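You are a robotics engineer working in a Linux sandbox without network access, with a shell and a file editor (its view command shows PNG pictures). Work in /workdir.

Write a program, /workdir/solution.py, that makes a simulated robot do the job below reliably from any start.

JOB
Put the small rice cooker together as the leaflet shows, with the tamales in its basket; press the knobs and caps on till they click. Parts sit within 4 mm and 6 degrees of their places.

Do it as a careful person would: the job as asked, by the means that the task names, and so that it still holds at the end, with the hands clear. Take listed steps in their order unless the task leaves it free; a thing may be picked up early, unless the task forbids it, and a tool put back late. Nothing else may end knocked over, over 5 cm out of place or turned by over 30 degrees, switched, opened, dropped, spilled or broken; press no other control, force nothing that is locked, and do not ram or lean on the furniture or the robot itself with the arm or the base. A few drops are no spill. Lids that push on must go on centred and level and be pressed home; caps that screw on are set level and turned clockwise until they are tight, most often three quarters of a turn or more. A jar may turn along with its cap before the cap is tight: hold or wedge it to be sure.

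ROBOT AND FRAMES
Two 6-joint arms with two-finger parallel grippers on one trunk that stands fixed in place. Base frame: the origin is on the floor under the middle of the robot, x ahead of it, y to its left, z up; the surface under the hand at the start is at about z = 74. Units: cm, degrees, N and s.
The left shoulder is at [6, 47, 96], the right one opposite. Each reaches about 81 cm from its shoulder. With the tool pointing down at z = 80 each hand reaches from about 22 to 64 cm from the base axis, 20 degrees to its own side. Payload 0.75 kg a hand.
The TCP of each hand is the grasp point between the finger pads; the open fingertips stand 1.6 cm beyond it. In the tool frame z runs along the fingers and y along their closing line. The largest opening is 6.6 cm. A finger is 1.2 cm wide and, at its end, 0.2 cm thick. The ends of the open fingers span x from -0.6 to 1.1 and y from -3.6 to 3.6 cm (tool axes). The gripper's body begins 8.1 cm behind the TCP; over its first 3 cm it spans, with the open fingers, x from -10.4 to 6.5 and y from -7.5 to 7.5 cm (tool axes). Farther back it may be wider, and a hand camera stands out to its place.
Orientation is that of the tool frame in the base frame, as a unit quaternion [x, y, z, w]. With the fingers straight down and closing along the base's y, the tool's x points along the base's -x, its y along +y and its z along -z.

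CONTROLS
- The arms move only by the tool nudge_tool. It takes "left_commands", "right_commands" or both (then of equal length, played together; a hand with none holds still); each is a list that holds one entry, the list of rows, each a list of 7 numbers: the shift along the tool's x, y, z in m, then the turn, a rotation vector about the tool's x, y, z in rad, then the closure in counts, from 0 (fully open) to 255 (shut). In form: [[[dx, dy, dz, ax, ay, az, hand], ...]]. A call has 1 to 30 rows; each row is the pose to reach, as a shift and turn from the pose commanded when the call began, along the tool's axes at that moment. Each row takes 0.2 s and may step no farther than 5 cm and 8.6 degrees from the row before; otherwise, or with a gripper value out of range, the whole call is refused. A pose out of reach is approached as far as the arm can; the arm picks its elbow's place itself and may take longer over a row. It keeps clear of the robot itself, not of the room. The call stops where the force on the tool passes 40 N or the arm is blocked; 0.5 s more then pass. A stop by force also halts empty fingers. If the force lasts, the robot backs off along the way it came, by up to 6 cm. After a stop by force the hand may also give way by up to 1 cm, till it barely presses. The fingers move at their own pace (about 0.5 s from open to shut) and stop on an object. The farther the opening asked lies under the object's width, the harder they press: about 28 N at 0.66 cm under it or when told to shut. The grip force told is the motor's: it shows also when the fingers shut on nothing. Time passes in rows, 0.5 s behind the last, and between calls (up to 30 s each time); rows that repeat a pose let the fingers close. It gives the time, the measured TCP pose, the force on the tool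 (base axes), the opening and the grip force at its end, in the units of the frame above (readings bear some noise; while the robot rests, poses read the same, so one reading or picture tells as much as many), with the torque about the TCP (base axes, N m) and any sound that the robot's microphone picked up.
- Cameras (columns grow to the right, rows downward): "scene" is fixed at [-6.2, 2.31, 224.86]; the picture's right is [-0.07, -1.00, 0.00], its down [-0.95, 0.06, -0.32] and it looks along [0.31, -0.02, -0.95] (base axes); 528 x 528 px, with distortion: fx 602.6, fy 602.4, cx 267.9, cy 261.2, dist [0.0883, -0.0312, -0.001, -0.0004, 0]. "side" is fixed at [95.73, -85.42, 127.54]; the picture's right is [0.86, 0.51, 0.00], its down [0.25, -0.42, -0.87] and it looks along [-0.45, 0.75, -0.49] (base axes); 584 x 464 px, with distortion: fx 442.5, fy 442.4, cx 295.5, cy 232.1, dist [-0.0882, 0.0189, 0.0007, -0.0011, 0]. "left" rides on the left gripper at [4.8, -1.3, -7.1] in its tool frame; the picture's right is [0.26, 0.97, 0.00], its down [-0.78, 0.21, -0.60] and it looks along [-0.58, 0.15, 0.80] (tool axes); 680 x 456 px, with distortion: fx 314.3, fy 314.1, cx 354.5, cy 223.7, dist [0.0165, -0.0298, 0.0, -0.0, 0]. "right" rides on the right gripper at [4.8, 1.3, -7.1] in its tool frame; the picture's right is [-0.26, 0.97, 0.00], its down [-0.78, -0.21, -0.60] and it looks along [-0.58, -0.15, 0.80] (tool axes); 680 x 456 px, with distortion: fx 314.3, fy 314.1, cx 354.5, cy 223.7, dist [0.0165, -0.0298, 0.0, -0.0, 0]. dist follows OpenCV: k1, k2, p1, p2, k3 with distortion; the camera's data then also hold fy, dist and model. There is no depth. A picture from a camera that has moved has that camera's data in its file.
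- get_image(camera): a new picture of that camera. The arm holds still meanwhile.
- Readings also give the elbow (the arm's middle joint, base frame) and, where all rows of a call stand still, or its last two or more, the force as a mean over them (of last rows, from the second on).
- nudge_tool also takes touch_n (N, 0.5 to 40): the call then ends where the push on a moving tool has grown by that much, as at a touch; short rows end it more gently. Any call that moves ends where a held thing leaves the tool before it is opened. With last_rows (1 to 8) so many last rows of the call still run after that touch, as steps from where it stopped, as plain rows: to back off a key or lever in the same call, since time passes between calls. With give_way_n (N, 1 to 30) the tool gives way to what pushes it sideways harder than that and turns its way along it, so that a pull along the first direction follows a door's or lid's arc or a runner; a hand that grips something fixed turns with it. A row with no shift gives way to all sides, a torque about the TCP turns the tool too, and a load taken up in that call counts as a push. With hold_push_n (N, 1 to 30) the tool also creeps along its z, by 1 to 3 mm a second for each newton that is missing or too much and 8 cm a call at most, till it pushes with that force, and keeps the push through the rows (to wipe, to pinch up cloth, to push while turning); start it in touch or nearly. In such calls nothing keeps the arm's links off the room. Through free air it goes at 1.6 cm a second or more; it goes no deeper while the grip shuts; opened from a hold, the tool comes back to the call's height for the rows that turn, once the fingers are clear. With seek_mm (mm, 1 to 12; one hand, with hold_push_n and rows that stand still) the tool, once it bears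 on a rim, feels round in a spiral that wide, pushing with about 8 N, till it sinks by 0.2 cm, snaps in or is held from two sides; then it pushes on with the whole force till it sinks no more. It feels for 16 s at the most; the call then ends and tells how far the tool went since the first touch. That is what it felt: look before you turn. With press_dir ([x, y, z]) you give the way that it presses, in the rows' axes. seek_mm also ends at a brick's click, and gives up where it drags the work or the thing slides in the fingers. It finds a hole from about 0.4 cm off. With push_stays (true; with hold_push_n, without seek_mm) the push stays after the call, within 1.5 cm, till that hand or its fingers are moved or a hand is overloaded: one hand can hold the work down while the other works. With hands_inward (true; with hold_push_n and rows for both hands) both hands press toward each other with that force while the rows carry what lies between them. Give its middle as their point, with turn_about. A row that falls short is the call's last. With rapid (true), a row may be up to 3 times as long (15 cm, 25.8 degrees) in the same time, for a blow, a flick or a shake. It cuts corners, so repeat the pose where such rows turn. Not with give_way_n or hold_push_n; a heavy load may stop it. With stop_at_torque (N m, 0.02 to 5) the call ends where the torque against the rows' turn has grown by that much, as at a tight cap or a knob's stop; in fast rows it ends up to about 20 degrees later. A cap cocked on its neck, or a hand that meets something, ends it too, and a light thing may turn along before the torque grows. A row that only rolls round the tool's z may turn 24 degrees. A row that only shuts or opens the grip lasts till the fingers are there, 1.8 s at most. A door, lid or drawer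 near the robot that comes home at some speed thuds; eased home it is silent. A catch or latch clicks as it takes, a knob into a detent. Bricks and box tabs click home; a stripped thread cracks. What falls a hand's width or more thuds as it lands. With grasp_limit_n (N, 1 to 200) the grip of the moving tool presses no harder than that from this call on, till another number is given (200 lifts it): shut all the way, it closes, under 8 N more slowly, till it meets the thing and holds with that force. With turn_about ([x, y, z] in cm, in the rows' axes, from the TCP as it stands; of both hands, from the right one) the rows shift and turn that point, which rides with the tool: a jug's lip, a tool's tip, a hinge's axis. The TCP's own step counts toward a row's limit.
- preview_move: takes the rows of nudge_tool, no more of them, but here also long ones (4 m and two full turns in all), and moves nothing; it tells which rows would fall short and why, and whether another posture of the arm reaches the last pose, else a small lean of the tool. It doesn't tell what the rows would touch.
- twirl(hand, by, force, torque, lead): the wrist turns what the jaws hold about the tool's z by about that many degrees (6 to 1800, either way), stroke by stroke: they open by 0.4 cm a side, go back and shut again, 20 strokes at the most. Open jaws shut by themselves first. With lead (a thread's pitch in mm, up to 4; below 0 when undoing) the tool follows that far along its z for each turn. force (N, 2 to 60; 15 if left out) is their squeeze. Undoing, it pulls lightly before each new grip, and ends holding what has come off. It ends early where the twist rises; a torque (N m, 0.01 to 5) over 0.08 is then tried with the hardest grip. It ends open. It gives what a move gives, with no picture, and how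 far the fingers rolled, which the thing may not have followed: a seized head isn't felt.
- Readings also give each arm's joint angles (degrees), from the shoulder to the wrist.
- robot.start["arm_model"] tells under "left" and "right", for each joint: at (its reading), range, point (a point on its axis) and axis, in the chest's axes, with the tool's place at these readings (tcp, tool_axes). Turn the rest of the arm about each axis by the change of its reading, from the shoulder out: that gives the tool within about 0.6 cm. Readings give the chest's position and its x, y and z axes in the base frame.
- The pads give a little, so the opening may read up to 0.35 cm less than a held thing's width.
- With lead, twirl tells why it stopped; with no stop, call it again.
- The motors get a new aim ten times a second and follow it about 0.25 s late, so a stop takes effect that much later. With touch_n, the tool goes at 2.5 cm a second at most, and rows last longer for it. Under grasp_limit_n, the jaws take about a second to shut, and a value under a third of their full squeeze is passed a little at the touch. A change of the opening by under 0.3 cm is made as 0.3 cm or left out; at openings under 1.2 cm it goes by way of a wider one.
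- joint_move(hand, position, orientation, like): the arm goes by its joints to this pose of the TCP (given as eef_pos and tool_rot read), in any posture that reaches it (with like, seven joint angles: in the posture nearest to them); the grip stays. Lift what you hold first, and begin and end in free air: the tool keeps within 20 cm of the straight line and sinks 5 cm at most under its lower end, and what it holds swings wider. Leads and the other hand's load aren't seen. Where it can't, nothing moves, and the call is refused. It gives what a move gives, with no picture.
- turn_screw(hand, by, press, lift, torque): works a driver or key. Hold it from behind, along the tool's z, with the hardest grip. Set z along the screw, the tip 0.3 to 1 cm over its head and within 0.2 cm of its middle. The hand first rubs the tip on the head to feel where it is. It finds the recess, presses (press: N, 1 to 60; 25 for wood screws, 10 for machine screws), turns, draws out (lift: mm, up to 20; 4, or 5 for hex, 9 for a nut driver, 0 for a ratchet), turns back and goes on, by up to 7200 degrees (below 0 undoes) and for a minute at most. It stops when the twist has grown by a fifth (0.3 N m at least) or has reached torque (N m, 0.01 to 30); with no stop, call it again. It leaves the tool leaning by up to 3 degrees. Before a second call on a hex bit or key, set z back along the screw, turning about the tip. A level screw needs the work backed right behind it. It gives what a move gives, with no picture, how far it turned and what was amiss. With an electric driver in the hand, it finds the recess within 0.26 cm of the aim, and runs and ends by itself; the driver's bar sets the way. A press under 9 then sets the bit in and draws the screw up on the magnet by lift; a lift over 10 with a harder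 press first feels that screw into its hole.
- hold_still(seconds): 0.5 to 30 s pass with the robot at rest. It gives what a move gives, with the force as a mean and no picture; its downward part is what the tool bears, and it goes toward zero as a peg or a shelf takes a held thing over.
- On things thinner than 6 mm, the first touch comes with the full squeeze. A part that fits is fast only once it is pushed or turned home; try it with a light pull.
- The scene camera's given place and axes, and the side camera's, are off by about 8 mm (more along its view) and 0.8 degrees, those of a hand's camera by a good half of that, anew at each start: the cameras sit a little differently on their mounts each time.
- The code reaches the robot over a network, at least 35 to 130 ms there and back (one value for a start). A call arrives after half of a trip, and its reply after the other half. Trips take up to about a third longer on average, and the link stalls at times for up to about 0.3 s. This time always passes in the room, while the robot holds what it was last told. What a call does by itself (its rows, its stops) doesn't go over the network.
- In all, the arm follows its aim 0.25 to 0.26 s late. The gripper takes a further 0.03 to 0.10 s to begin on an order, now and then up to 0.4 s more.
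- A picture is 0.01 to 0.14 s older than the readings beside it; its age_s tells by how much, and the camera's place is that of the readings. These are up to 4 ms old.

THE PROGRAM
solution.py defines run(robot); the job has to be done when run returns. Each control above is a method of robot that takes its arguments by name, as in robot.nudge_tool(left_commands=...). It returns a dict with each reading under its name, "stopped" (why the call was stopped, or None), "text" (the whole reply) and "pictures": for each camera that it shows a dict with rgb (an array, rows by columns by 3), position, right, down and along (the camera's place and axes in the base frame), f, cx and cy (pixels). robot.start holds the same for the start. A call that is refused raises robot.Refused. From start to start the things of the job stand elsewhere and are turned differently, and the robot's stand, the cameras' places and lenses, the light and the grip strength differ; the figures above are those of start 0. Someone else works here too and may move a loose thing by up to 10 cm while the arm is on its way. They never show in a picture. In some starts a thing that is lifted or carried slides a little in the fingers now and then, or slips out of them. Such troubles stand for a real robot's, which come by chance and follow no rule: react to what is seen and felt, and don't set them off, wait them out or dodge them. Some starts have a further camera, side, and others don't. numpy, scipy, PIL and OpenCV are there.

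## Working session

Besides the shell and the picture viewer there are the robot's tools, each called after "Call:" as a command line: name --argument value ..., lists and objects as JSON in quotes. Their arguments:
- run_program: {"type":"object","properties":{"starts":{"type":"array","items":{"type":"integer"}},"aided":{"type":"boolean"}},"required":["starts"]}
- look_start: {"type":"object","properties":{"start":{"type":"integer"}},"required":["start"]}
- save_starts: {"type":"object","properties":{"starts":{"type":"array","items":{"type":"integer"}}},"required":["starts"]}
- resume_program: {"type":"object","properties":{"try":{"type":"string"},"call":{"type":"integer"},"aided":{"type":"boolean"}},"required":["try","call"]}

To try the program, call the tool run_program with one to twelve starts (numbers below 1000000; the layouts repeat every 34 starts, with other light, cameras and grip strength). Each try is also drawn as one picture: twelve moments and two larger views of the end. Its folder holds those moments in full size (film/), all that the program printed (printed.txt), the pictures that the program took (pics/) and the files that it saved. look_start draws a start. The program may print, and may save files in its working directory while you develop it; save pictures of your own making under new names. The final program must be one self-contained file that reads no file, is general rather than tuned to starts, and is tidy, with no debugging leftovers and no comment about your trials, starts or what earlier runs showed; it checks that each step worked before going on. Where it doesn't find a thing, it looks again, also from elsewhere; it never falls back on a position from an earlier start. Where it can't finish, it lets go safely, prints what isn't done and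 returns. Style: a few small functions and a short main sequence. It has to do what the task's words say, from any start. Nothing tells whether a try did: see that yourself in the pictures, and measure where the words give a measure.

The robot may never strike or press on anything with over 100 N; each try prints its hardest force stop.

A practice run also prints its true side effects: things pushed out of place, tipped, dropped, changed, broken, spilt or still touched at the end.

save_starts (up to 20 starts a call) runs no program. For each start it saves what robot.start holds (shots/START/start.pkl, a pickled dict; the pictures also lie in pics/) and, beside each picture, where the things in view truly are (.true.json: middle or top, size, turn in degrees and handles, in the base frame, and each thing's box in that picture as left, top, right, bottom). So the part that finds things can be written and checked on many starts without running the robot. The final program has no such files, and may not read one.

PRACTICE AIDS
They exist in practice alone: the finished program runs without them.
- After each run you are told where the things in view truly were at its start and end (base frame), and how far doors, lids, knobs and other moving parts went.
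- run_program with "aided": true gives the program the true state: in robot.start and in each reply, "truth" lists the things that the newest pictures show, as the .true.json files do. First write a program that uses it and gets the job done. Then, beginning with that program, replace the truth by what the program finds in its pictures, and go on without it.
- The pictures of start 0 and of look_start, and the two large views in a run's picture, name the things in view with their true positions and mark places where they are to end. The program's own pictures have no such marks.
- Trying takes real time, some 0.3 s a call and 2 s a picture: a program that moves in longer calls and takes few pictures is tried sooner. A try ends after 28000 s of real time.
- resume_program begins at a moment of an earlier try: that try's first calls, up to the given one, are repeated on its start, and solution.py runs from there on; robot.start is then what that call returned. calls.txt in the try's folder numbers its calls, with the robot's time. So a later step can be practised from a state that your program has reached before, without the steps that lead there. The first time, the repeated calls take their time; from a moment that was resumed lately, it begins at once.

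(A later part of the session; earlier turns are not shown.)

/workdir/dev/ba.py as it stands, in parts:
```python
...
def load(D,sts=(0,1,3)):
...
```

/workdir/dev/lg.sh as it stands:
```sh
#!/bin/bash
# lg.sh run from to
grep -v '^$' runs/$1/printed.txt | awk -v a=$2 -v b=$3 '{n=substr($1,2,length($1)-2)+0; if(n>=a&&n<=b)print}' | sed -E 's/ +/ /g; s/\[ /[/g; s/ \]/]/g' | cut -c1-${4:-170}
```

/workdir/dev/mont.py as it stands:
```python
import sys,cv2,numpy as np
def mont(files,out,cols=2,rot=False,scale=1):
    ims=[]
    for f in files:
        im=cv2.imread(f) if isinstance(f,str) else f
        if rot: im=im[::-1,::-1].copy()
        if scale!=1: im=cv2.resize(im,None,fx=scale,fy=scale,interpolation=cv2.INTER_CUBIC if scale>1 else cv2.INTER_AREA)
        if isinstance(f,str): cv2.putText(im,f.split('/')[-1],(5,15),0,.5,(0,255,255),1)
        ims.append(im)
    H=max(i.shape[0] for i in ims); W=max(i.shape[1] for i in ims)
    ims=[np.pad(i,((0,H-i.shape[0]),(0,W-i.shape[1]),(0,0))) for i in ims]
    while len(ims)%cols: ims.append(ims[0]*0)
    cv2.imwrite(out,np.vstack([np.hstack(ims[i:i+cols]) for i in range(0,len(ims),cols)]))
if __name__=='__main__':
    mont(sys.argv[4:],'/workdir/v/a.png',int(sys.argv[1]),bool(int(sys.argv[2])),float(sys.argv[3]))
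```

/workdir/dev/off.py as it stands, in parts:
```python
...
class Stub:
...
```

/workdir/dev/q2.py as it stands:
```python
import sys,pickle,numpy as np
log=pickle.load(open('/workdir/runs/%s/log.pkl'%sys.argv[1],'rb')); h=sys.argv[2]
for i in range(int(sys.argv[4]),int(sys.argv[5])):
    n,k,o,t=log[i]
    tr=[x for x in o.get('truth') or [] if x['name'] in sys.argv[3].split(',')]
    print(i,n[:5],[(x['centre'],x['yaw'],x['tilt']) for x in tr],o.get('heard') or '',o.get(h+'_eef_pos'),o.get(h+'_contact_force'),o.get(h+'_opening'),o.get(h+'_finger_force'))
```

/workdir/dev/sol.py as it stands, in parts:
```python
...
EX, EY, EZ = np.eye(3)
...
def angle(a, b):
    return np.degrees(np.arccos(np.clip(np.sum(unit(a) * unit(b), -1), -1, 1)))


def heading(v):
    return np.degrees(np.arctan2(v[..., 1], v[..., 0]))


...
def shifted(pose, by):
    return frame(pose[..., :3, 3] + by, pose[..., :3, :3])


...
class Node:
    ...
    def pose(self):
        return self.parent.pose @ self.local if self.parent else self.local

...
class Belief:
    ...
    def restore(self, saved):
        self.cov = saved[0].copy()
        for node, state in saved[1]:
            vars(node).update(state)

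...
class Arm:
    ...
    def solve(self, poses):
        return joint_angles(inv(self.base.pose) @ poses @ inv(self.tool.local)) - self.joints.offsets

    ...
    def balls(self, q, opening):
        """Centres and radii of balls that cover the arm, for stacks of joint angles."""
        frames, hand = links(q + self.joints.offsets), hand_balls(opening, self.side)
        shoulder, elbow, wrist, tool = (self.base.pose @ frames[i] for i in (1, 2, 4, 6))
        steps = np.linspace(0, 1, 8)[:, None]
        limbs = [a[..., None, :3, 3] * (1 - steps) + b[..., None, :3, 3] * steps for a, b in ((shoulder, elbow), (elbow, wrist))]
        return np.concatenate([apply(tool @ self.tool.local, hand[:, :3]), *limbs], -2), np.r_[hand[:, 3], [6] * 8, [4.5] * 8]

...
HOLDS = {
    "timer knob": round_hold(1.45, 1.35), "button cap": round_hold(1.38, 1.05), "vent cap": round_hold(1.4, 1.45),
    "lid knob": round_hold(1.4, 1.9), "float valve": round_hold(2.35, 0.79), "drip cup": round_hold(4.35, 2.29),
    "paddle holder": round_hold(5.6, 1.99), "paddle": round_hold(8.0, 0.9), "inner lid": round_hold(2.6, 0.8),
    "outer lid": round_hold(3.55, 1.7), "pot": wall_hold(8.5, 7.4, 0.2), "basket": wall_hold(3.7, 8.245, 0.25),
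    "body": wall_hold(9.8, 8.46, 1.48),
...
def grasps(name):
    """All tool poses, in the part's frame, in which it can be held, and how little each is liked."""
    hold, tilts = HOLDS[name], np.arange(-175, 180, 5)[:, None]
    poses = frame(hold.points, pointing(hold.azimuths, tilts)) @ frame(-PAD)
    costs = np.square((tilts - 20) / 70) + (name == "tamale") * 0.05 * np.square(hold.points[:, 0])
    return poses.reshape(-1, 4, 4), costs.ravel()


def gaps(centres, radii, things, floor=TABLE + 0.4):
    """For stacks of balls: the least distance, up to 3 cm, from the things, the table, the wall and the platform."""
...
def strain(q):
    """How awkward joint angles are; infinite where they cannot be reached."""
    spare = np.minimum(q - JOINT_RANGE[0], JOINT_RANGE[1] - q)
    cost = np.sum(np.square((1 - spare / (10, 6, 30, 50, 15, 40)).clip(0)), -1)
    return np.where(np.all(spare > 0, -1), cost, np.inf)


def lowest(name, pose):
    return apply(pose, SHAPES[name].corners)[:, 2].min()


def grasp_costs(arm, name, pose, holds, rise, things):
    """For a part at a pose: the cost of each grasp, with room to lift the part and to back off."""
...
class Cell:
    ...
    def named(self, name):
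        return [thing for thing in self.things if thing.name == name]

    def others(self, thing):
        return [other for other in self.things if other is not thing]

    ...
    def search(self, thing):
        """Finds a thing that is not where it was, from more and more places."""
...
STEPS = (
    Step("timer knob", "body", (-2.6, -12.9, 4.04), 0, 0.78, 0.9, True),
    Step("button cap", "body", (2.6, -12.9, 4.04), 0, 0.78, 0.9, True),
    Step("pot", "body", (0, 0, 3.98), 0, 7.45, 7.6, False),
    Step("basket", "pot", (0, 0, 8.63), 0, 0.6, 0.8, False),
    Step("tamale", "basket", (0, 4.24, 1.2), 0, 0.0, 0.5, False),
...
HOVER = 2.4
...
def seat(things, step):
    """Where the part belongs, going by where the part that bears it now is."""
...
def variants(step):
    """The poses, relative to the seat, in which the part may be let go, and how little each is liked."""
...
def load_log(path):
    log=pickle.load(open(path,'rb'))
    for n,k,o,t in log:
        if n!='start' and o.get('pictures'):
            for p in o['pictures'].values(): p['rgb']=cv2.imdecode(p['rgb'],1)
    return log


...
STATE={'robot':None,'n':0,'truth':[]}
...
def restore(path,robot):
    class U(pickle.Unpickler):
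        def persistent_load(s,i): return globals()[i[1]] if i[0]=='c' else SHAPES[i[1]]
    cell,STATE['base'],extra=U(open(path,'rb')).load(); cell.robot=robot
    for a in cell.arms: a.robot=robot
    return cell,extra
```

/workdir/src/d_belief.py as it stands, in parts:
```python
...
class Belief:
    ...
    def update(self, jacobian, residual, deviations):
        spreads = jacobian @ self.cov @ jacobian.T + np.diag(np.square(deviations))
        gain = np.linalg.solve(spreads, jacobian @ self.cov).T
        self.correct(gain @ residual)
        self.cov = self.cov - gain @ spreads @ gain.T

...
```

```bash
cd /workdir; python dev/mont.py 1 0 1 runs/013_start5/d130_over.jpg runs/013_start5/d137_placed.jpg
```

```text
(no output)
```

View /workdir/v/a.png

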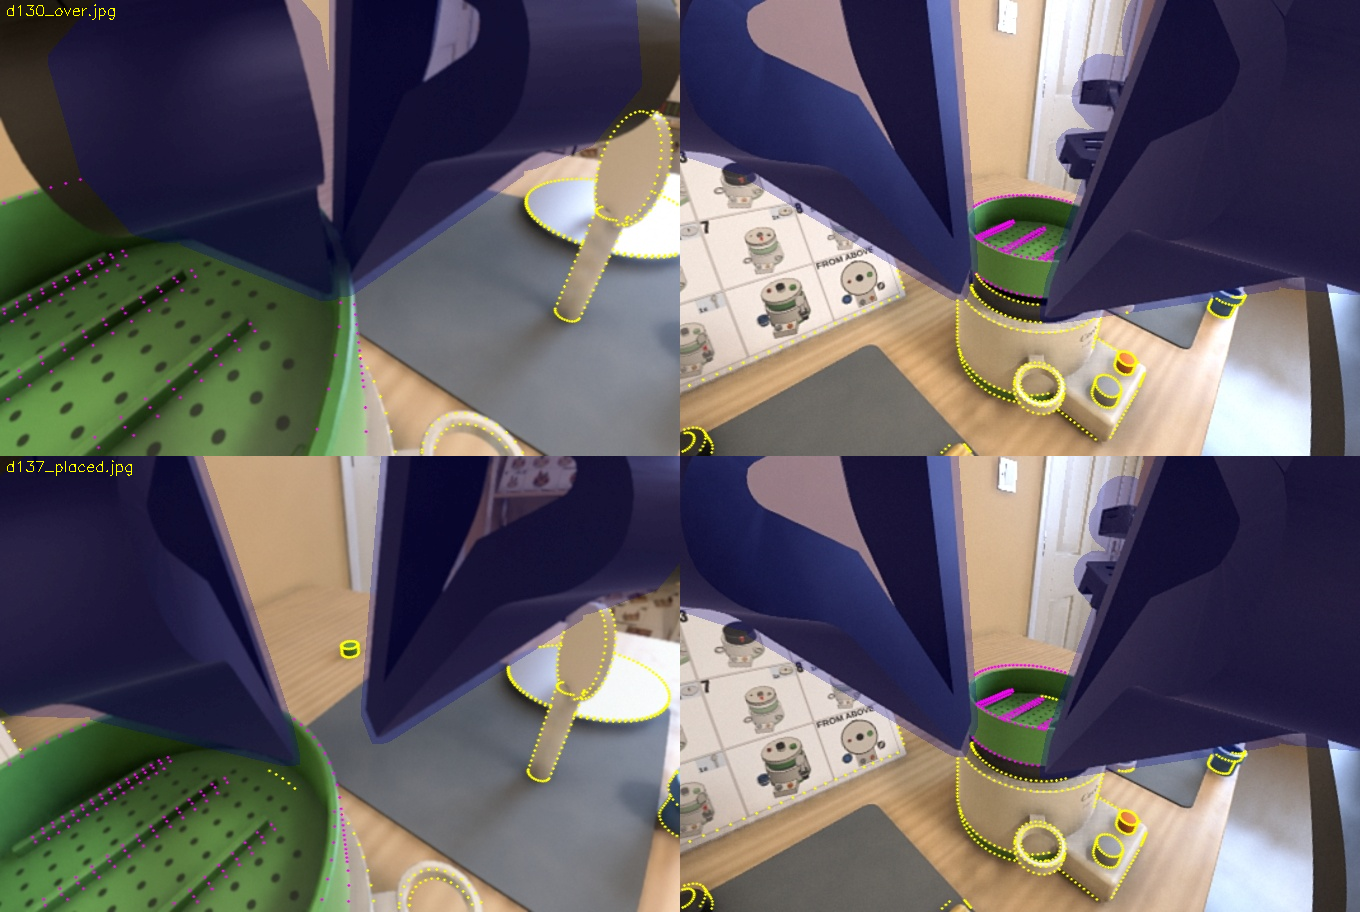

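```bash
cd /workdir; python - <<'E'
import pickle,numpy as np,glob,re
for run in sorted(glob.glob('runs/013*')):
    log=pickle.load(open(run+'/log.pkl','rb')); out=[]
    for i,(n,k,o,t) in enumerate(log):
        if n=='nudge_tool':
            h='left' if 'left_commands' in k else 'right'; g=k[h+'_commands'][0][-1][6]
            if abs(g-255*(1-3.5/6.59))<.1 and len(k[h+'_commands'][0])==2 and not any(k[h+'_commands'][0][0][:3]): out.append((i,o[h+'_opening']))
    print(run[5:],out)
    # jumps of things that are not held
    last={}
    for i,(n,k,o,t) in enumerate(log):
        for x in o.get('truth') or []:
            if x['name']=='tamale': continue
            p=np.array(x['centre'])
            if x['name'] in last:
                j,q=last[x['name']]
                if np.linalg.norm(p-q)>1 and abs(p[2]-q[2])<.7 and p[2]-x['size'][2]/2<75: print('   jump',x['name'],j,i,q,p)
            last[x['name']]=(i,p)
E
dev/lg.sh 013_start19 205 260 170 | grep -v "held"; dev/lg.sh 013_start11 185 200 170;  dev/lg.sh 013_start33 250 265 170
```

```text
013_start11 [(159, 3.46), (184, 3.34), (197, 3.5), (204, 3.5), (225, 3.5)]
013_start18 [(159, 3.46), (184, 3.46), (208, 3.33)]
   jump vent cap 288 289 [ 76.3 -33.1  74.8] [ 82.8 -29.8  74.8]
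013_start19 [(189, 3.05), (215, 3.33), (248, 3.47)]
013_start21 [(161, 3.44), (188, 3.33), (215, 3.56)]
013_start23 [(160, 3.46)]
013_start29 [(166, 3.5), (192, 3.47), (218, 3.47)]
013_start30 [(189, 3.5), (214, 3.46), (239, 3.5)]
013_start33 [(152, 3.55), (171, 3.48), (198, 3.33), (203, 3.51), (221, 3.29), (226, 3.48), (246, 3.48), (270, 3.48), (291, 3.48)]
013_start5 [(183, 3.52), (208, 3.17), (256, 3.5), (260, 3.5), (301, 3.5), (303, 3.5), (305, 3.5), (307, 3.5), (309, 3.5), (311, 3.5), (313, 3.5)]
013_start9 [(184, 3.48), (210, 3.49), (235, 3.51)]
[209] over tamale 0.64 off [0.35 -0.21 3.27] t0.6 y-0.1 | err [-0.18 0.07 0.03] T1 z4.3 hand [-0.02 -0.01 0.11] [0.7 -1.6 0.7]
[212] over tamale 0.57 off [-0.07 0.09 1.58] t0.1 y0.2 | err [-0.07 -0. 0.05] T1 z2.6 hand [-0.02 -0.01 0.12] [0.8 -1.8 0.7]
[214] down tamale 0.00 off [0.05 -0.05 -0.03] t0.3 y-0.2 hand [-0.02 -0.01 0.12] [0.8 -1.8 0.7]
[218] placed tamale 0.69 off [-0.16 0.02 0.11] t0.3 y-0.4 | err [-0.03 0.28 -0.03] T0 z1.2
[218] checkpoint 6 t=346
[218] plan tamale left 2.87 True tilt 30.0 lean 0.0 0.5
[223] pick tamale 0.23 | err [0.55 0.31 -0.33] T20
[223] TROUBLE the tamale is not where it was
[229] search tamale 2 0.41
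[229] plan tamale left 2.69 True tilt 35.0 lean 0.0 0.5
[232] pick tamale 0.47 | err [0.08 0.19 -0.04] T20
[234] pick tamale 0.46 | err [-0.14 0.11 -0.14] T20
[235] grip 2.88 7.1 [-0.05 0.11 0.03]
[242] over tamale 0.65 off [0.16 0.09 3.47] t1.1 y-0.2 | err [-0.07 0.26 0.07] T19 z4.1 hand [-0.11 0.02 0.11] [-0.7 -1.3 0.5]
[245] over tamale 0.62 off [0. 0.25 2.35] t0.6 y0.1 | err [-0. 0.22 -0.05] T18 z3.1 hand [-0.1 0.01 0.15] [-1.2 -1.3 0.8]
[247] down tamale 0.00 off [-0.02 0.06 0.56] t0.3 y0.1 hand [-0.1 0.01 0.15] [-1.2 -1.3 0.8]
[251] placed tamale 0.64 off [0.02 0.2 -0.1] t1.3 y-0.4 | err [0. 0.1 -0.19] T0 z1.2
[251] checkpoint 7 t=397
[251] TROUBLE no arm can take the inner lid to its place
[253] TROUBLE no arm can take the inner lid to its place
[255] TROUBLE no arm can take the inner lid to its place
[257] TROUBLE no arm can take the inner lid to its place
[259] TROUBLE no arm can take the inner lid to its place
[187] placed tamale 0.49 off [-0.08 -0.03 -0.09] t2.5 y-2.6 | err [0.06 -0.25 -0.19] T0 z1.2
[187] checkpoint 6 t=282
[187] plan tamale right 3.06 True tilt 25.0 lean 0.0 0.1
[191] pick tamale 0.52 | err [0.35 0.06 -0.02] T0
[193] pick tamale 0.59 | err [0.26 -0.05 -0.05] T0
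[194] grip 2.7 3.0 [0.27 0.26 0.21]
[196] held tamale 0.52 | err [0.28 0.05 -0.17] T1 hand [-0.04 -0. 0.12] [0.2 -1.9 0.1]
[196] TROUBLE the right arm cannot reach there
[254] pick tamale 0.32 | err [0.27 -0.43 -0.15] T0
[257] pick tamale 0.43 | err [0.35 -0.15 -0.19] T0
[259] grip 2.66 6.0 [-0.05 0.19 0.03]
[261] held tamale 0.36 | err [0.3 0.08 0.05] T0 hand [-0.18 0.06 -0.01] [0.2 -6.4 -3.6]
[261] TROUBLE the right arm cannot reach there
```

```bash
cd /workdir; cat > dev/q6.py <<'E'
"""per part: number of pecks, pushes, attempts"""
import sys,re,glob
for run in sorted(glob.glob('/workdir/runs/%s_*'%sys.argv[1])):
    s=''
    for l in open(run+'/printed.txt'):
        m=re.match(r'\[(\d+)\] (\w+) (.*)',l)
        if not m: continue
        k,r=m[2],m[3]
        if k=='plan': n=re.match(r'(.*) (left|right)',r); s+=' %s%s:'%(n[1][:2]+n[1][-1],'' if 'True' in r else '>')
        if k=='peck':
            h=float(re.search(r'\[(.*?)\]',r)[1].split()[2]); e=float(re.search(r'of ([\d.]+)',r)[1]); s+='i' if h<e-.3 else 'x'
        if k=='push': s+='p'
        if k=='TROUBLE': s+='!'
        if k=='ALL' : s+=' OK'
    print(run.split('start')[1],s)
E
python dev/q6.py 013; grep -h "placed" runs/013_*/printed.txt | sed -E 's/ +/ /g; s/\[ /[/g' | grep -E "tamale|inner lid|outer lid" | cut -d' ' -f3- | sort | cut -c1-110
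```

```text
11  tib:xipp bup:ip pot:i bat:i tae: tae: tae:! tae: ind:i ind:i oud:i fle:i vep:ip lib:xippp par:i drp:xi pae:i
18  tib:ipppp bup:ipp pot:i bat:i tae: tae: tae: ind:i oud:i fle:i vep:!!!!!!!!!!
19  tib:ip bup:xip pot:xi pot:i bat:i tae: tae: tae:! tae:!!!!!!!!!!
21  tib:ippp bup:ip pot:i bat:i tae: tae: tae: ind:i ind:i oud:i fle:i vep:ipp lib:ipp par:i drp:xi pae:i
23  tib:ippp bup:ipp pot:i bat:i tae:!!!!!!!!!
29  tib:xipp bup:ip pot:i bat:xi tae: tae: tae: ind:i oud:xi fle:i vep:ipp lib:ipp par:i drp:i pae:i
30  tib:ipp bup:ipp pot:i bat:i bat:i tae: tae: tae: ind:i oud:xi fle:i vep:ipp lib:ipp par:i drp:i pae:i
33  tib:xxxipp bup:ip pot:i bat:i tae: tae: tae: tae: tae:! tae: ind:i ind:xi ind:xxxi oud:i fle:i vep:ip lib:ippp par:i drp:xi pae:i
5  tib:ipp bup:ipp pot:i bat:i bat:i tae: tae:! tae:!!!!!!!!!
9  tib:ipp bup:ip pot:i pot:i bat:i tae: tae: tae: ind:i oud:i fle:xi vep:ipp lib:xipp par:i drp:i pae:i
inner lid 0.30 off [0.22 0.06 0.07] t0.6 y0.0 | err [0.35 -0.32 -0.25] T3 z3.9
inner lid 0.44 off [0.25 0.32 0.01] t0.5 y0.0 | err [0.4 -0.26 -0.01] T0 z4.3
inner lid 0.48 off [-0.05 0.27 -0.06] t0.9 y0.0 | err [0.25 0.1 -0.08] T0 z4.3
inner lid 0.50 off [0.12 0.35 -0.05] t0.6 y0.0 | err [0.3 -0.24 -0.07] T0 z4.3
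inner lid 0.53 off [0.08 0.37 -0.04] t0.4 y0.0 | err [0.31 -0.02 -0.06] T0 z4.3
inner lid 0.54 off [0.09 0.22 -0.05] t0.5 y0.0 | err [0.14 -0.09 -0.07] T0 z4.3
inner lid 0.54 off [0.23 0.48 0.07] t0.5 y0.0 | err [0.52 -0.34 0.05] T0 z4.3
inner lid 0.55 off [-0.18 -0.04 0.18] t1.2 y0.0 | err [-0.11 0.27 0.16] T0 z4.3
inner lid 0.56 off [0.1 0.31 -0.13] t0.4 y0.0 | err [0.37 -0.23 -0.15] T0 z4.3
inner lid 0.56 off [0.27 0. -0.13] t0.6 y0.0 | err [0.06 -0.29 -0.15] T0 z4.3
inner lid 0.59 off [-0.03 0.27 -0.06] t3.4 y0.0 | err [0.04 -0.31 -0.39] T3 z3.9
outer lid 0.57 off [0. -0.09 -0.02] t0.6 y-0.7 | err [-0.07 0. -0.82] T0 z0.2
outer lid 0.63 off [0.04 0.04 0.02] t0.2 y1.8 | err [-0.04 -0.01 -0.78] T0 z0.2
outer lid 0.65 off [-0.1 -0.06 0.07] t0.5 y0.2 | err [-0.2 0.09 -0.83] T0 z1.1
outer lid 0.65 off [0. -0.06 0.07] t1.1 y0.7 | err [-0.04 0.1 -0.73] T0 z0.2
outer lid 0.67 off [0.03 0.02 0.1 ] t0.4 y-1.2 | err [0.11 0.07 -0.79] T0 z1.0
outer lid 0.69 off [0.09 0.02 -0.06] t0.3 y-0.0 | err [0.03 -0.12 -0.86] T0 z0.2
outer lid 0.69 off [0.11 -0.04 -0.29] t0.2 y-0.0 | err [0.1 0.03 -1.09] T0 z0.2
tamale 0.13 off [0. 0. -0.] t0.0 y0.0 | err [-10.38 30.78 -2.81] T0 z4.0
tamale 0.28 off [-0.06 0. -0.01] t0.1 y-0.4 | err [0.02 0.16 -0.21] T3 z1.9
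tamale 0.37 off [-0.18 -0.1 -0.17] t2.2 y0.6 | err [-0.07 -0.18 -0.27] T0 z1.2
tamale 0.47 off [-0.17 -0.04 -0.23] t1.0 y1.7 | err [0.14 0.27 -0.33] T0 z1.2
tamale 0.47 off [0.09 0.11 -0.28] t0.6 y-0.1 | err [0.23 -0.69 -0.33] T0 z1.2
tamale 0.49 off [-0.08 -0.03 -0.09] t2.5 y-2.6 | err [0.06 -0.25 -0.19] T0 z1.2
tamale 0.55 off [0.03 -0.06 -0.19] t1.2 y-1.4 | err [0.07 0.31 -0.28] T0 z1.2
tamale 0.60 off [0.07 0.07 -0.09] t1.0 y0.1 | err [0.08 -0.09 -0.17] T0 z1.2
tamale 0.60 off [0.09 -0.27 0.06] t0.2 y0.7 | err [-0.03 -0.05 -0.07] T0 z1.2
tamale 0.63 off [0.05 0.19 -0.16] t0.8 y-0.2 | err [-0.03 -0.07 -0.26] T0 z1.2
tamale 0.63 off [0.2 0.04 -0.25] t0.1 y0.0 | err [0.01 -0.1 -0.35] T0 z1.2
tamale 0.64 off [-0.03 0.14 0.01] t0.9 y0.7 | err [0.36 -0.12 -0.11] T0 z1.2
tamale 0.64 off [0.02 0.2 -0.1 ] t1.3 y-0.4 | err [0. 0.1 -0.19] T0 z1.2
tamale 0.65 off [0.06 0.01 0.01] t0.3 y-0.3 | err [0.19 0.34 -0.09] T0 z1.2
tamale 0.66 off [-0.17 0. -0.2 ] t0.2 y-0.2 | err [-0.06 -0.22 -0.29] T0 z1.2
tamale 0.67 off [-0.08 -0.17 -0.07] t1.2 y0.3 | err [-0.25 -0.07 0.14] T4 z1.6
tamale 0.67 off [-0.11 0.05 -0.07] t1.1 y-1.4 | err [0.15 -0.02 -0.14] T0 z1.2
tamale 0.67 off [-0.31 -0.02 -0.08] t0.3 y-0.3 | err [0.01 -0.01 -0.2 ] T0 z1.2
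tamale 0.67 off [0.15 -0.12 -0.04] t0.4 y-0.1 | err [-0.04 -0.06 -0.14] T0 z1.2
tamale 0.69 off [-0.12 -0.11 -0.23] t1.8 y0.5 | err [0.14 0.21 -0.31] T0 z1.2
tamale 0.69 off [-0.15 -0.14 -0.09] t1.1 y0.5 | err [-0.04 0.15 -0.19] T0 z1.2
tamale 0.69 off [-0.16 0.02 0.11] t0.3 y-0.4 | err [-0.03 0.28 -0.03] T0 z1.2
tamale 0.69 off [-0.2 -0.06 -0.16] t0.7 y0.7 | err [0.08 -0.23 -0.24] T0 z1.2
tamale 0.69 off [0.35 0.22 -0.13] t0.4 y-0.4 | err [0.07 -0.13 -0.2 ] T0 z1.2
tamale 0.70 off [-0.32 0.11 -0.06] t0.5 y-1.6 | err [-0.05 0.1 -0.18] T0 z1.2
tamale 0.70 off [0.08 0.01 -0.1 ] t0.8 y0.1 | err [-0.01 -0.05 -0.2 ] T0 z1.2
tamale 0.70 off [0.14 -0.22 -0.19] t0.9 y1.6 | err [0.1 0.11 -0.27] T0 z1.2
tamale 0.70 off [0.38 -0.05 -0.07] t0.2 y1.3 | err [-0.02 -0.06 -0.2 ] T0 z1.2
tamale 0.71 off [0.06 -0.09 -0.08] t0.2 y-0.0 | err [0.06 0.13 -0.2 ] T0 z1.2
tamale 0.71 off [0.12 0.17 -0.1 ] t0.3 y-0.7 | err [0.01 -0.02 -0.22] T0 z1.2
```

```bash
cd /workdir
cat > dev/score.py <<'E'
"""true errors of the parts against their bases, from an aided log: score.py RUN [trace start name]"""
import sys,glob,pickle,numpy as np
N={'small cooker body':'body','small inner pot':'pot','steamer basket':'basket','rice paddle':'paddle'}
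def rot(a): a=np.radians(a); return np.array([[np.cos(a),-np.sin(a),0],[np.sin(a),np.cos(a),0],[0,0,1]])
def wrap(a,p): return (a+p/2)%p-p/2
# centre offsets in the base's frame
P={'timer knob':('body',(-2.6,-12.9,-.8),0),'button cap':('body',(2.6,-12.9,-.9),0),'pot':('body',(0,0,3.0),0),'basket':('pot',(0,0,6.4),180),'tamale':('basket',(0,4.24,-.1),180),
'inner lid':('basket',(0,0,4.4),0),'outer lid':('inner lid',(0,0,-.4),360),'float valve':('outer lid',(-5.5,0,.5),0),'vent cap':('outer lid',(5.5,0,1.3),0),'lid knob':('inner lid',(0,0,2.7),0),
'paddle holder':('body',(9.3,-8.4,1.2),0),'drip cup':('body',(-9.3,-8.4,1.9),0),'paddle':('paddle holder',(0,0,6.0),180)}
def errors(T):
    """T: name -> list of truth"""
    out={}; b=T['body'][0]
    for n,(base,off,per) in P.items():
        if n not in T or base not in T: continue
        B=T[base][0]; c=np.array(B['centre'])+(rot(b['yaw'])@[.15,2.7,0] if base=='body' else 0); yaw=B['yaw'] if base in('basket','outer lid') else b['yaw']
        for x in T[n]:
            d=rot(yaw).T@(x['centre']-c); k=n
            if n=='tamale': l=int(np.clip(round(d[1]/4.24),-1,1)); d=d-np.array(off)*[1,l,1]; k='tamale%d'%l
            else: d=d-off
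            if np.linalg.norm(d)<2.5: out[k]=(d,wrap(x['yaw']-yaw-47.9*(n=='paddle'),per) if per else 0,x['tilt'])
    return out
def states(log):
    T={}
    for i,(n,k,o,t) in enumerate(log):
        now={}
        for x in o.get('truth') or []: now.setdefault(N.get(x['name'],x['name']),[]).append(x)
        T.update(now); yield i,T,now
if __name__=='__main__':
  for run in sorted(glob.glob('/workdir/runs/%s_start%s'%(sys.argv[1],sys.argv[2] if len(sys.argv)>2 else '*'))):
    log=pickle.load(open(run+'/log.pkl','rb')); E={}; last=None
    for i,T,now in states(log):
        if 'body' not in T: continue
        e={k:v for k,v in errors(T).items() if k.rstrip('-01') in now and P[k.rstrip('-01')][0] in now}; E.update(e)
        if len(sys.argv)>3:
            s=' '.join('%s(%.1f %.1f %.1f|%d T%d)'%(k[:2]+k[-2:],*v[0],v[1],v[2]) for k,v in e.items() if k.rstrip('-01') in sys.argv[3].split(','))
            if s and s!=last: print(i,s); last=s
    print(run.split('start')[1].ljust(4),len(E),' '.join('%s %.1f%s%s'%(k[:2]+k[-1],10*np.linalg.norm(v[0]),'/%d'%v[1] if abs(v[1])>2.5 else '','/T%d'%v[2] if v[2]>1 else '') for k,v in E.items() if np.linalg.norm(v[0])>.25 or abs(v[1])>2.5 or v[2]>1))
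E
python dev/score.py 013; python dev/score.py 013 11 basket; python dev/score.py 013 19 basket;  python dev/score.py 013 9 "outer lid"
```

```text
11   15 pot 3.1 bat 1.4/-5 ta1 3.6 ta0 4.5/3
18   10 ta1 4.1 ta1 4.2
19   7 pot 2.6 bat 1.4/4 ta1 3.8 ta1 1.4/-4 ta0 2.2/-4
21   15 ta1 3.5 ta1 2.8 oud 0.0/3
23   5 ta1 3.0
29   15 ta1 2.8 ta1 4.5 ind 3.5/T2 oud 1.0/T2 fle 1.4/T2 vep 1.4/T2 lib 1.4/T2
30   15 pot 2.7 ta1 2.8
33   15 pot 3.0 ta1 5.5
5    6 bat 12.2/3/T2 ta1 2.4/T3 ta1 2.2/T3
9    15 ta1 4.0 oud 0.0/4
128 baet(0.1 0.3 2.0|-1 T1)
129 baet(0.1 0.3 1.9|-1 T1)
130 baet(0.2 0.3 1.8|-1 T1)
131 baet(0.1 0.1 1.5|-1 T1)
132 baet(0.0 0.0 1.0|-1 T1)
133 baet(0.0 0.1 0.1|-1 T1)
134 baet(0.0 0.1 -0.0|-1 T0)
159 baet(-0.0 -0.2 -0.0|-1 T0)
185 baet(-0.0 -0.1 -0.0|-5 T0)
251 baet(-0.0 -0.1 -0.0|-6 T0)
261 baet(0.1 -0.2 -0.0|-6 T0)
262 baet(-0.0 -0.1 -0.0|-5 T0)
372 baet(-0.1 -0.1 -0.0|-5 T0)
373 baet(-0.1 -0.2 -0.0|-5 T0)
443 baet(-0.1 -0.1 -0.0|-5 T0)
11   15 pot 3.1 bat 1.4/-5 ta1 3.6 ta0 4.5/3
155 baet(-0.1 0.0 2.3|0 T2)
158 baet(0.4 -0.3 1.4|0 T2)
159 baet(0.1 -0.3 0.8|0 T2)
160 baet(-0.1 0.0 0.2|0 T2)
161 baet(0.1 -0.2 0.2|0 T2)
162 baet(-0.0 -0.1 0.3|0 T2)
163 baet(0.0 0.0 0.3|0 T2)
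164 baet(0.0 0.1 -0.0|0 T0)
189 baet(-0.1 -0.2 -0.0|0 T0)
190 baet(-0.1 -0.2 -0.0|5 T0)
215 baet(-0.1 -0.1 -0.0|4 T0)
19   7 pot 2.6 bat 1.4/4 ta1 3.8 ta1 1.4/-4 ta0 2.2/-4
281 ouid(0.0 0.0 2.4|1 T0)
282 ouid(0.1 -0.1 1.1|1 T0)
283 ouid(0.1 -0.0 0.1|1 T0)
284 ouid(0.0 0.0 -0.0|1 T0)
306 ouid(0.0 0.0 -0.0|3 T0)
307 ouid(0.0 0.0 -0.0|2 T0)
308 ouid(-0.1 0.0 -0.0|2 T0)
309 ouid(-0.1 0.1 -0.0|4 T0)
327 ouid(0.0 0.0 -0.0|5 T0)
328 ouid(0.0 0.1 0.1|4 T3)
329 ouid(0.0 0.1 0.1|3 T3)
330 ouid(0.0 0.0 0.1|3 T3)
331 ouid(-0.1 0.0 -0.0|4 T0)
351 ouid(-0.1 0.1 -0.0|4 T0)
354 ouid(0.0 0.0 -0.0|4 T0)
9    15 ta1 4.0 oud 0.0/4
```

```bash
cd /workdir; cat > dev/p5.py <<'E'
"""why a plan fails, from a checkpoint: p5.py run ck name"""
from off import *
import sol
def load_ck(run,ck):
    log=load_log('/workdir/runs/%s/log.pkl'%run); r=Stub(log); r.log=[0]; sol.STATE['robot']=r
    return restore('/workdir/runs/%s/ck_%s.pkl'%(run,ck),r)[0],log
def why(c,part):
    name=part.name; G,_=grasps(name); print(name,part.pose[:3,3])
    for a in c.arms:
        T=part.pose@G; ok=np.isfinite(strain(a.solve(T))+strain(a.solve(shifted(T,2*EZ))))&(T[:,2,2]<-.2)
        if not ok.any(): print('  ',a.name,'no IK'); continue
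        cen,r=a.balls(a.solve(T[ok]),HOLDS[name].width+HOLDS[name].room); r-=.2*(r<.3); fl=min(lowest(name,part.pose),74.4)
        g=np.array([gaps(cen,r,[],fl)]+[gaps(cen,r,[t],0) for t in c.things]); b=g.min(0).argmax()
        print('  ',a.name,ok.sum(),'best',g[:,b].min().round(2),(['room']+[t.name for t in c.things])[g[:,b].argmin()],'az',heading(T[ok][b,:3,2]).round(),'tilt',angle(T[ok][b,:3,2],-EZ).round(),'direct',np.isfinite(grasp_costs(a,name,part.pose,G,2,c.others(part))).sum())
if __name__=='__main__':
    c,log=load_ck(sys.argv[1],sys.argv[2]); step=STEPS[int(sys.argv[2])]
    for t in c.things: print(t.name,t.pose[:3,3].round(1),angle(t.pose[:3,2],EZ).round(),end='; ')
    print()
    for p in c.named(step.name):
        if p.parent is None: why(c,p)
    G,_=grasps(step.name)
    for a in c.arms: print('place',a.name,min((x+grasp_costs(a,step.name,seat(c.things,step)@v,G,step.clear+HOVER,c.things)).min() for v,x in variants(step)))
E
cd dev; OMP_NUM_THREADS=1 python p5.py 013_start19 7; OMP_NUM_THREADS=1 python p5.py 013_start23 5
```

```text
body [50.3 -0.7 73.8] 0.0; basket [50.2 -0.5 86.3] 0.0; pot [50.2 -0.7 77.7] 0.0; outer lid [38.7 36.5 74.1] 0.0; leaflet [71.2 20.3 74.3] 29.0; inner lid [81.1  8.7 73.9] 1.0; drip cup [ 34.8 -23.1  74.3] 0.0; vent cap [ 54.3 -53.4  73.9] 0.0; button cap [37.5 -4.  77.7] 1.0; float valve [60.  45.4 74.2] 0.0; paddle holder [30.7 -3.5 73.9] 0.0; lid knob [51.8 36.  74.2] 0.0; paddle [ 56.1 -43.9  74.3] 0.0; timer knob [37.3  1.2 77.7] 0.0; tamale [54.5 -0.5 87.3] 1.0; paddle socket [ 63.8 -42.8  74.4] 0.0; valve socket [51.8 42.4 74.2] 0.0; tamale [45.9 -0.5 87.6] 1.0; tamale [50.3 -0.5 87.4] 1.0; 
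inner lid [81.1   8.68 73.86]
   left no IK
   right no IK
place left 0.0
place right 0.0Traceback (most recent call last):
  File "/workdir/dev/p5.py", line 16, in <module>
    c,log=load_ck(sys.argv[1],sys.argv[2]); step=STEPS[int(sys.argv[2])]
          ~~~~~~~^^^^^^^^^^^^^^^^^^^^^^^^^
  File "/workdir/dev/p5.py", line 6, in load_ck
    return restore('/workdir/runs/%s/ck_%s.pkl'%(run,ck),r)[0],log
           ~~~~~~~^^^^^^^^^^^^^^^^^^^^^^^^^^^^^^^^^^^^^^^^^
  File "/workdir/dev/sol.py", line 1636, in restore
    cell,STATE['base'],extra=U(open(path,'rb')).load(); cell.robot=robot
                               ~~~~^^^^^^^^^^^
FileNotFoundError: [Errno 2] No such file or directory: '/workdir/runs/013_start23/ck_5.pkl'
```

```bash
cd /workdir; dev/lg.sh 013_start23 136 165 170 | grep -v "held"; dev/lg.sh 013_start19 0 37 | tr '\n' ';' | cut -c1-700; echo; python dev/score.py 013 19 basket,tamale | sed -n 8,30p; python dev/q2.py 013_start19 left "steamer basket" 186 192;  python dev/q2.py 013_start11 left "steamer basket" 181 187
```

```text
[139] placed basket 0.59 off [0.17 -0.07 0.01] t0.2 y0.2 | err [0.07 -0.14 0.04] T0 z8.6
[139] checkpoint 4 t=216
[139] plan tamale left 2.76 True tilt 35.0 lean 14.0 0.6
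[143] pick tamale 0.52 | err [0.7 -0.04 0.05] T0
[145] pick tamale 0.61 | err [0.61 -0.07 0.02] T0
[146] grip 2.67 5.6 [0.04 0.02 -0.01]
[154] over tamale 0.65 off [0.02 -0.1 3.39] t13.8 y0.6 | err [-0.06 -0.11 -0.12] T14 z4.3 hand [-0.02 -0.05 0.03] [-0.1 0.1 0.3]
[157] over tamale 0.64 off [-0.34 -0.14 2.44] t13.4 y1.5 | err [-0.18 0.11 0.04] T15 z3.2 hand [0.09 -0.14 -0.24] [0.2 1.5 -0.7]
[159] down tamale 0.00 off [0.02 0.06 0.69] t13.8 y0.0 hand [0.09 -0.14 -0.24] [0.2 1.5 -0.7]
[163] placed tamale 0.69 off [0.35 0.22 -0.13] t0.4 y-0.4 | err [0.07 -0.13 -0.2] T0 z1.2
[163] TROUBLE no arm can take the tamale to its place
[165] TROUBLE no arm can take the tamale to its place
[5] find body 0.66;[5] find basket 0.59;[5] find pot 0.56;[5] find outer lid 0.78;[5] find inner lid 0.29;[37] find inner lid 0.33;[37] find leaflet 0.76;[37] find inner lid 0.6;[37] find drip cup 0.61;[37] find vent cap 0.6;[37] find button cap 0.57;[37] find float valve 0.44;[37] find paddle holder 0.7;[37] find lid knob 0.49;[37] find paddle 0.64;[37] find timer knob 0.58;[37] find tamale 0.65;[37] find paddle socket 0.52;[37] find valve socket 0.6;[37] find tamale 0.59;[37] find tamale 0.4;[37] checkpoint 0 t=62;[37] plan timer knob right 0.0 True tilt 20.0 lean 0.0 0.0;Traceback (most recent call last):; File "solution.py", line 1655, in run; fit_part(cell,step,part); checkpoint(cell,st

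164 baet(0.0 0.1 -0.0|0 T0)
183 baet(0.0 0.1 -0.0|0 T0) tae1(-0.4 -0.1 1.6|1 T8)
184 baet(0.0 0.1 -0.0|0 T0) tae1(-0.3 -0.1 1.6|1 T8)
186 baet(0.0 0.1 -0.0|0 T0) tae1(-0.1 -0.3 1.2|1 T7)
187 baet(0.0 0.1 -0.0|0 T0) tae1(-0.3 -0.1 0.3|1 T8)
188 baet(0.0 0.1 -0.0|0 T0) tae1(-0.2 -0.2 0.0|1 T7)
189 baet(-0.1 -0.2 -0.0|0 T0) tae1(-0.3 -0.0 0.0|1 T0)
190 baet(-0.1 -0.2 -0.0|5 T0) tae1(-0.3 -0.1 0.0|1 T0)
210 baet(-0.1 -0.2 -0.0|5 T0) ta-1(-0.4 0.2 1.4|-4 T1) tae1(-0.3 -0.1 0.0|1 T0)
213 baet(-0.1 -0.2 -0.0|5 T0) ta-1(-0.3 0.0 0.8|-5 T2) tae1(-0.3 -0.1 0.0|1 T0)
214 baet(-0.1 -0.2 -0.0|5 T0) ta-1(-0.2 0.0 -0.1|-5 T0) tae1(-0.3 -0.1 0.0|1 T0)
215 baet(-0.1 -0.1 -0.0|4 T0) ta-1(-0.1 0.0 0.0|-4 T0) tae1(-0.4 -0.1 0.0|2 T0)
216 baet(-0.1 -0.1 -0.0|4 T0) ta-1(-0.1 0.0 0.0|-4 T0) tae1(-0.4 -0.1 0.0|1 T0)
243 baet(-0.1 -0.1 -0.0|4 T0) tae0(0.2 0.2 2.3|-4 T18) ta-1(-0.1 0.0 0.0|-4 T0) tae1(-0.4 -0.1 0.0|1 T0)
246 baet(-0.1 -0.1 -0.0|4 T0) tae0(0.3 -0.2 1.2|-4 T17) ta-1(-0.1 0.0 0.0|-4 T0) tae1(-0.4 -0.1 0.0|1 T0)
247 baet(-0.1 -0.1 -0.0|4 T0) tae0(0.2 -0.0 0.5|-4 T17) ta-1(-0.1 0.0 0.0|-4 T0) tae1(-0.4 -0.1 0.0|1 T0)
248 baet(-0.1 -0.1 -0.0|4 T0) tae0(0.1 0.2 0.0|-4 T0) ta-1(-0.1 0.0 0.0|-4 T0) tae1(-0.4 -0.1 0.0|1 T0)
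19   7 pot 2.6 bat 1.4/4 ta1 3.8 ta1 1.4/-4 ta0 2.2/-4
186 nudge [([50.3, -0.7, 89.1], -88.0, 0)]  [54.3, -0.13, 91.04] [13.6, -10.5, 0.4] 2.67 5.4
187 nudge [([50.3, -0.7, 89.1], -88.0, 0)]  [54.47, 0.01, 90.13] [-5.2, 5.4, -1.1] 2.67 4.5
188 nudge [([50.3, -0.7, 89.1], -88.0, 0)]  [54.45, 0.0, 89.63] [7.6, -3.9, 8.2] 2.67 5.3
189 nudge [([50.0, -0.7, 89.1], -88.0, 0)]  [54.41, 0.0, 89.64] [-8.8, 8.8, 5.2] 3.05 0.1
190 nudge [([50.1, -0.5, 89.1], -83.0, 0)]  [53.54, 2.9, 92.9] [10.2, -8.6, -1.8] 3.47 0.1
191 get_i [([50.1, -0.5, 89.1], -83.0, 0)]  None None None None
181 get_i [([50.8, -0.2, 89.1], -89.0, 0)]  None None None None
182 nudge [([50.8, -0.2, 89.1], -89.0, 0)]  [46.59, -1.69, 91.74] [14.1, -12.9, 1.4] 2.7 4.1
183 nudge [([50.8, -0.2, 89.1], -89.0, 0)]  [46.43, -1.65, 90.26] [-7.0, 8.0, 2.0] 2.7 4.3
184 nudge [([50.8, -0.2, 89.1], -89.0, 0)]  [46.54, -1.57, 90.26] [4.4, -3.2, 2.7] 3.34 0.1
185 nudge [([50.8, -0.1, 89.1], -93.0, 0)]  [46.39, 0.35, 94.63] [13.6, -13.0, 0.7] 3.5 0.1
186 get_i [([50.8, -0.1, 89.1], -93.0, 0)]  None None None None
```

```bash
cd /workdir; ls runs/013_start19/d1[6-9]*; python dev/mont.py 1 0 1 runs/013_start19/d186_over.jpg runs/013_start19/d192_placed.jpg
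```

```text
runs/013_start19/d167_placed.jpg
runs/013_start19/d171_pick.jpg
runs/013_start19/d173_pick.jpg
runs/013_start19/d176_held.jpg
runs/013_start19/d182_held.jpg
runs/013_start19/d182_over.jpg
runs/013_start19/d185_held.jpg
runs/013_start19/d185_over.jpg
runs/013_start19/d192_placed.jpg
runs/013_start19/d197_pick.jpg
runs/013_start19/d199_pick.jpg[ WARN:0@0.007] global loadsave.cpp:275 findDecoder imread_('runs/013_start19/d186_over.jpg'): can't open/read file: check file path/integrity
Traceback (most recent call last):
  File "/workdir/dev/mont.py", line 15, in <module>
    mont(sys.argv[4:],'/workdir/v/a.png',int(sys.argv[1]),bool(int(sys.argv[2])),float(sys.argv[3]))
    ~~~~^^^^^^^^^^^^^^^^^^^^^^^^^^^^^^^^^^^^^^^^^^^^^^^^^^^^^^^^^^^^^^^^^^^^^^^^^^^^^^^^^^^^^^^^^^^^
  File "/workdir/dev/mont.py", line 10, in mont
    H=max(i.shape[0] for i in ims); W=max(i.shape[1] for i in ims)
  File "/workdir/dev/mont.py", line 10, in <genexpr>
    H=max(i.shape[0] for i in ims); W=max(i.shape[1] for i in ims)
          ^^^^^^^
AttributeError: 'NoneType' object has no attribute 'shape'
```

View /workdir/v/a.png

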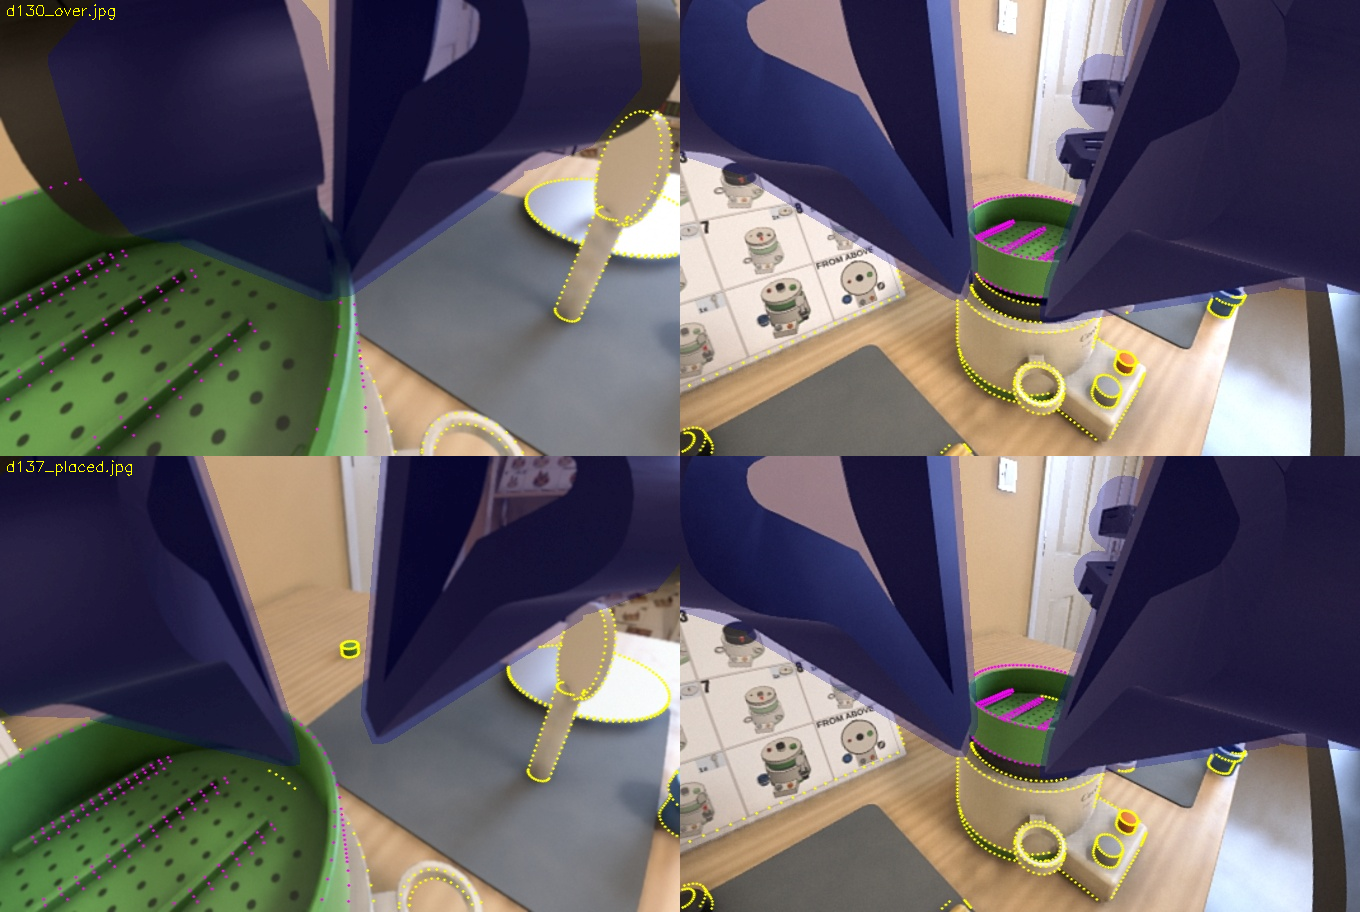

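```bash
cd /workdir; python dev/mont.py 1 0 1 runs/013_start19/d185_over.jpg runs/013_start19/d192_placed.jpg
```

```text
(no output)
```

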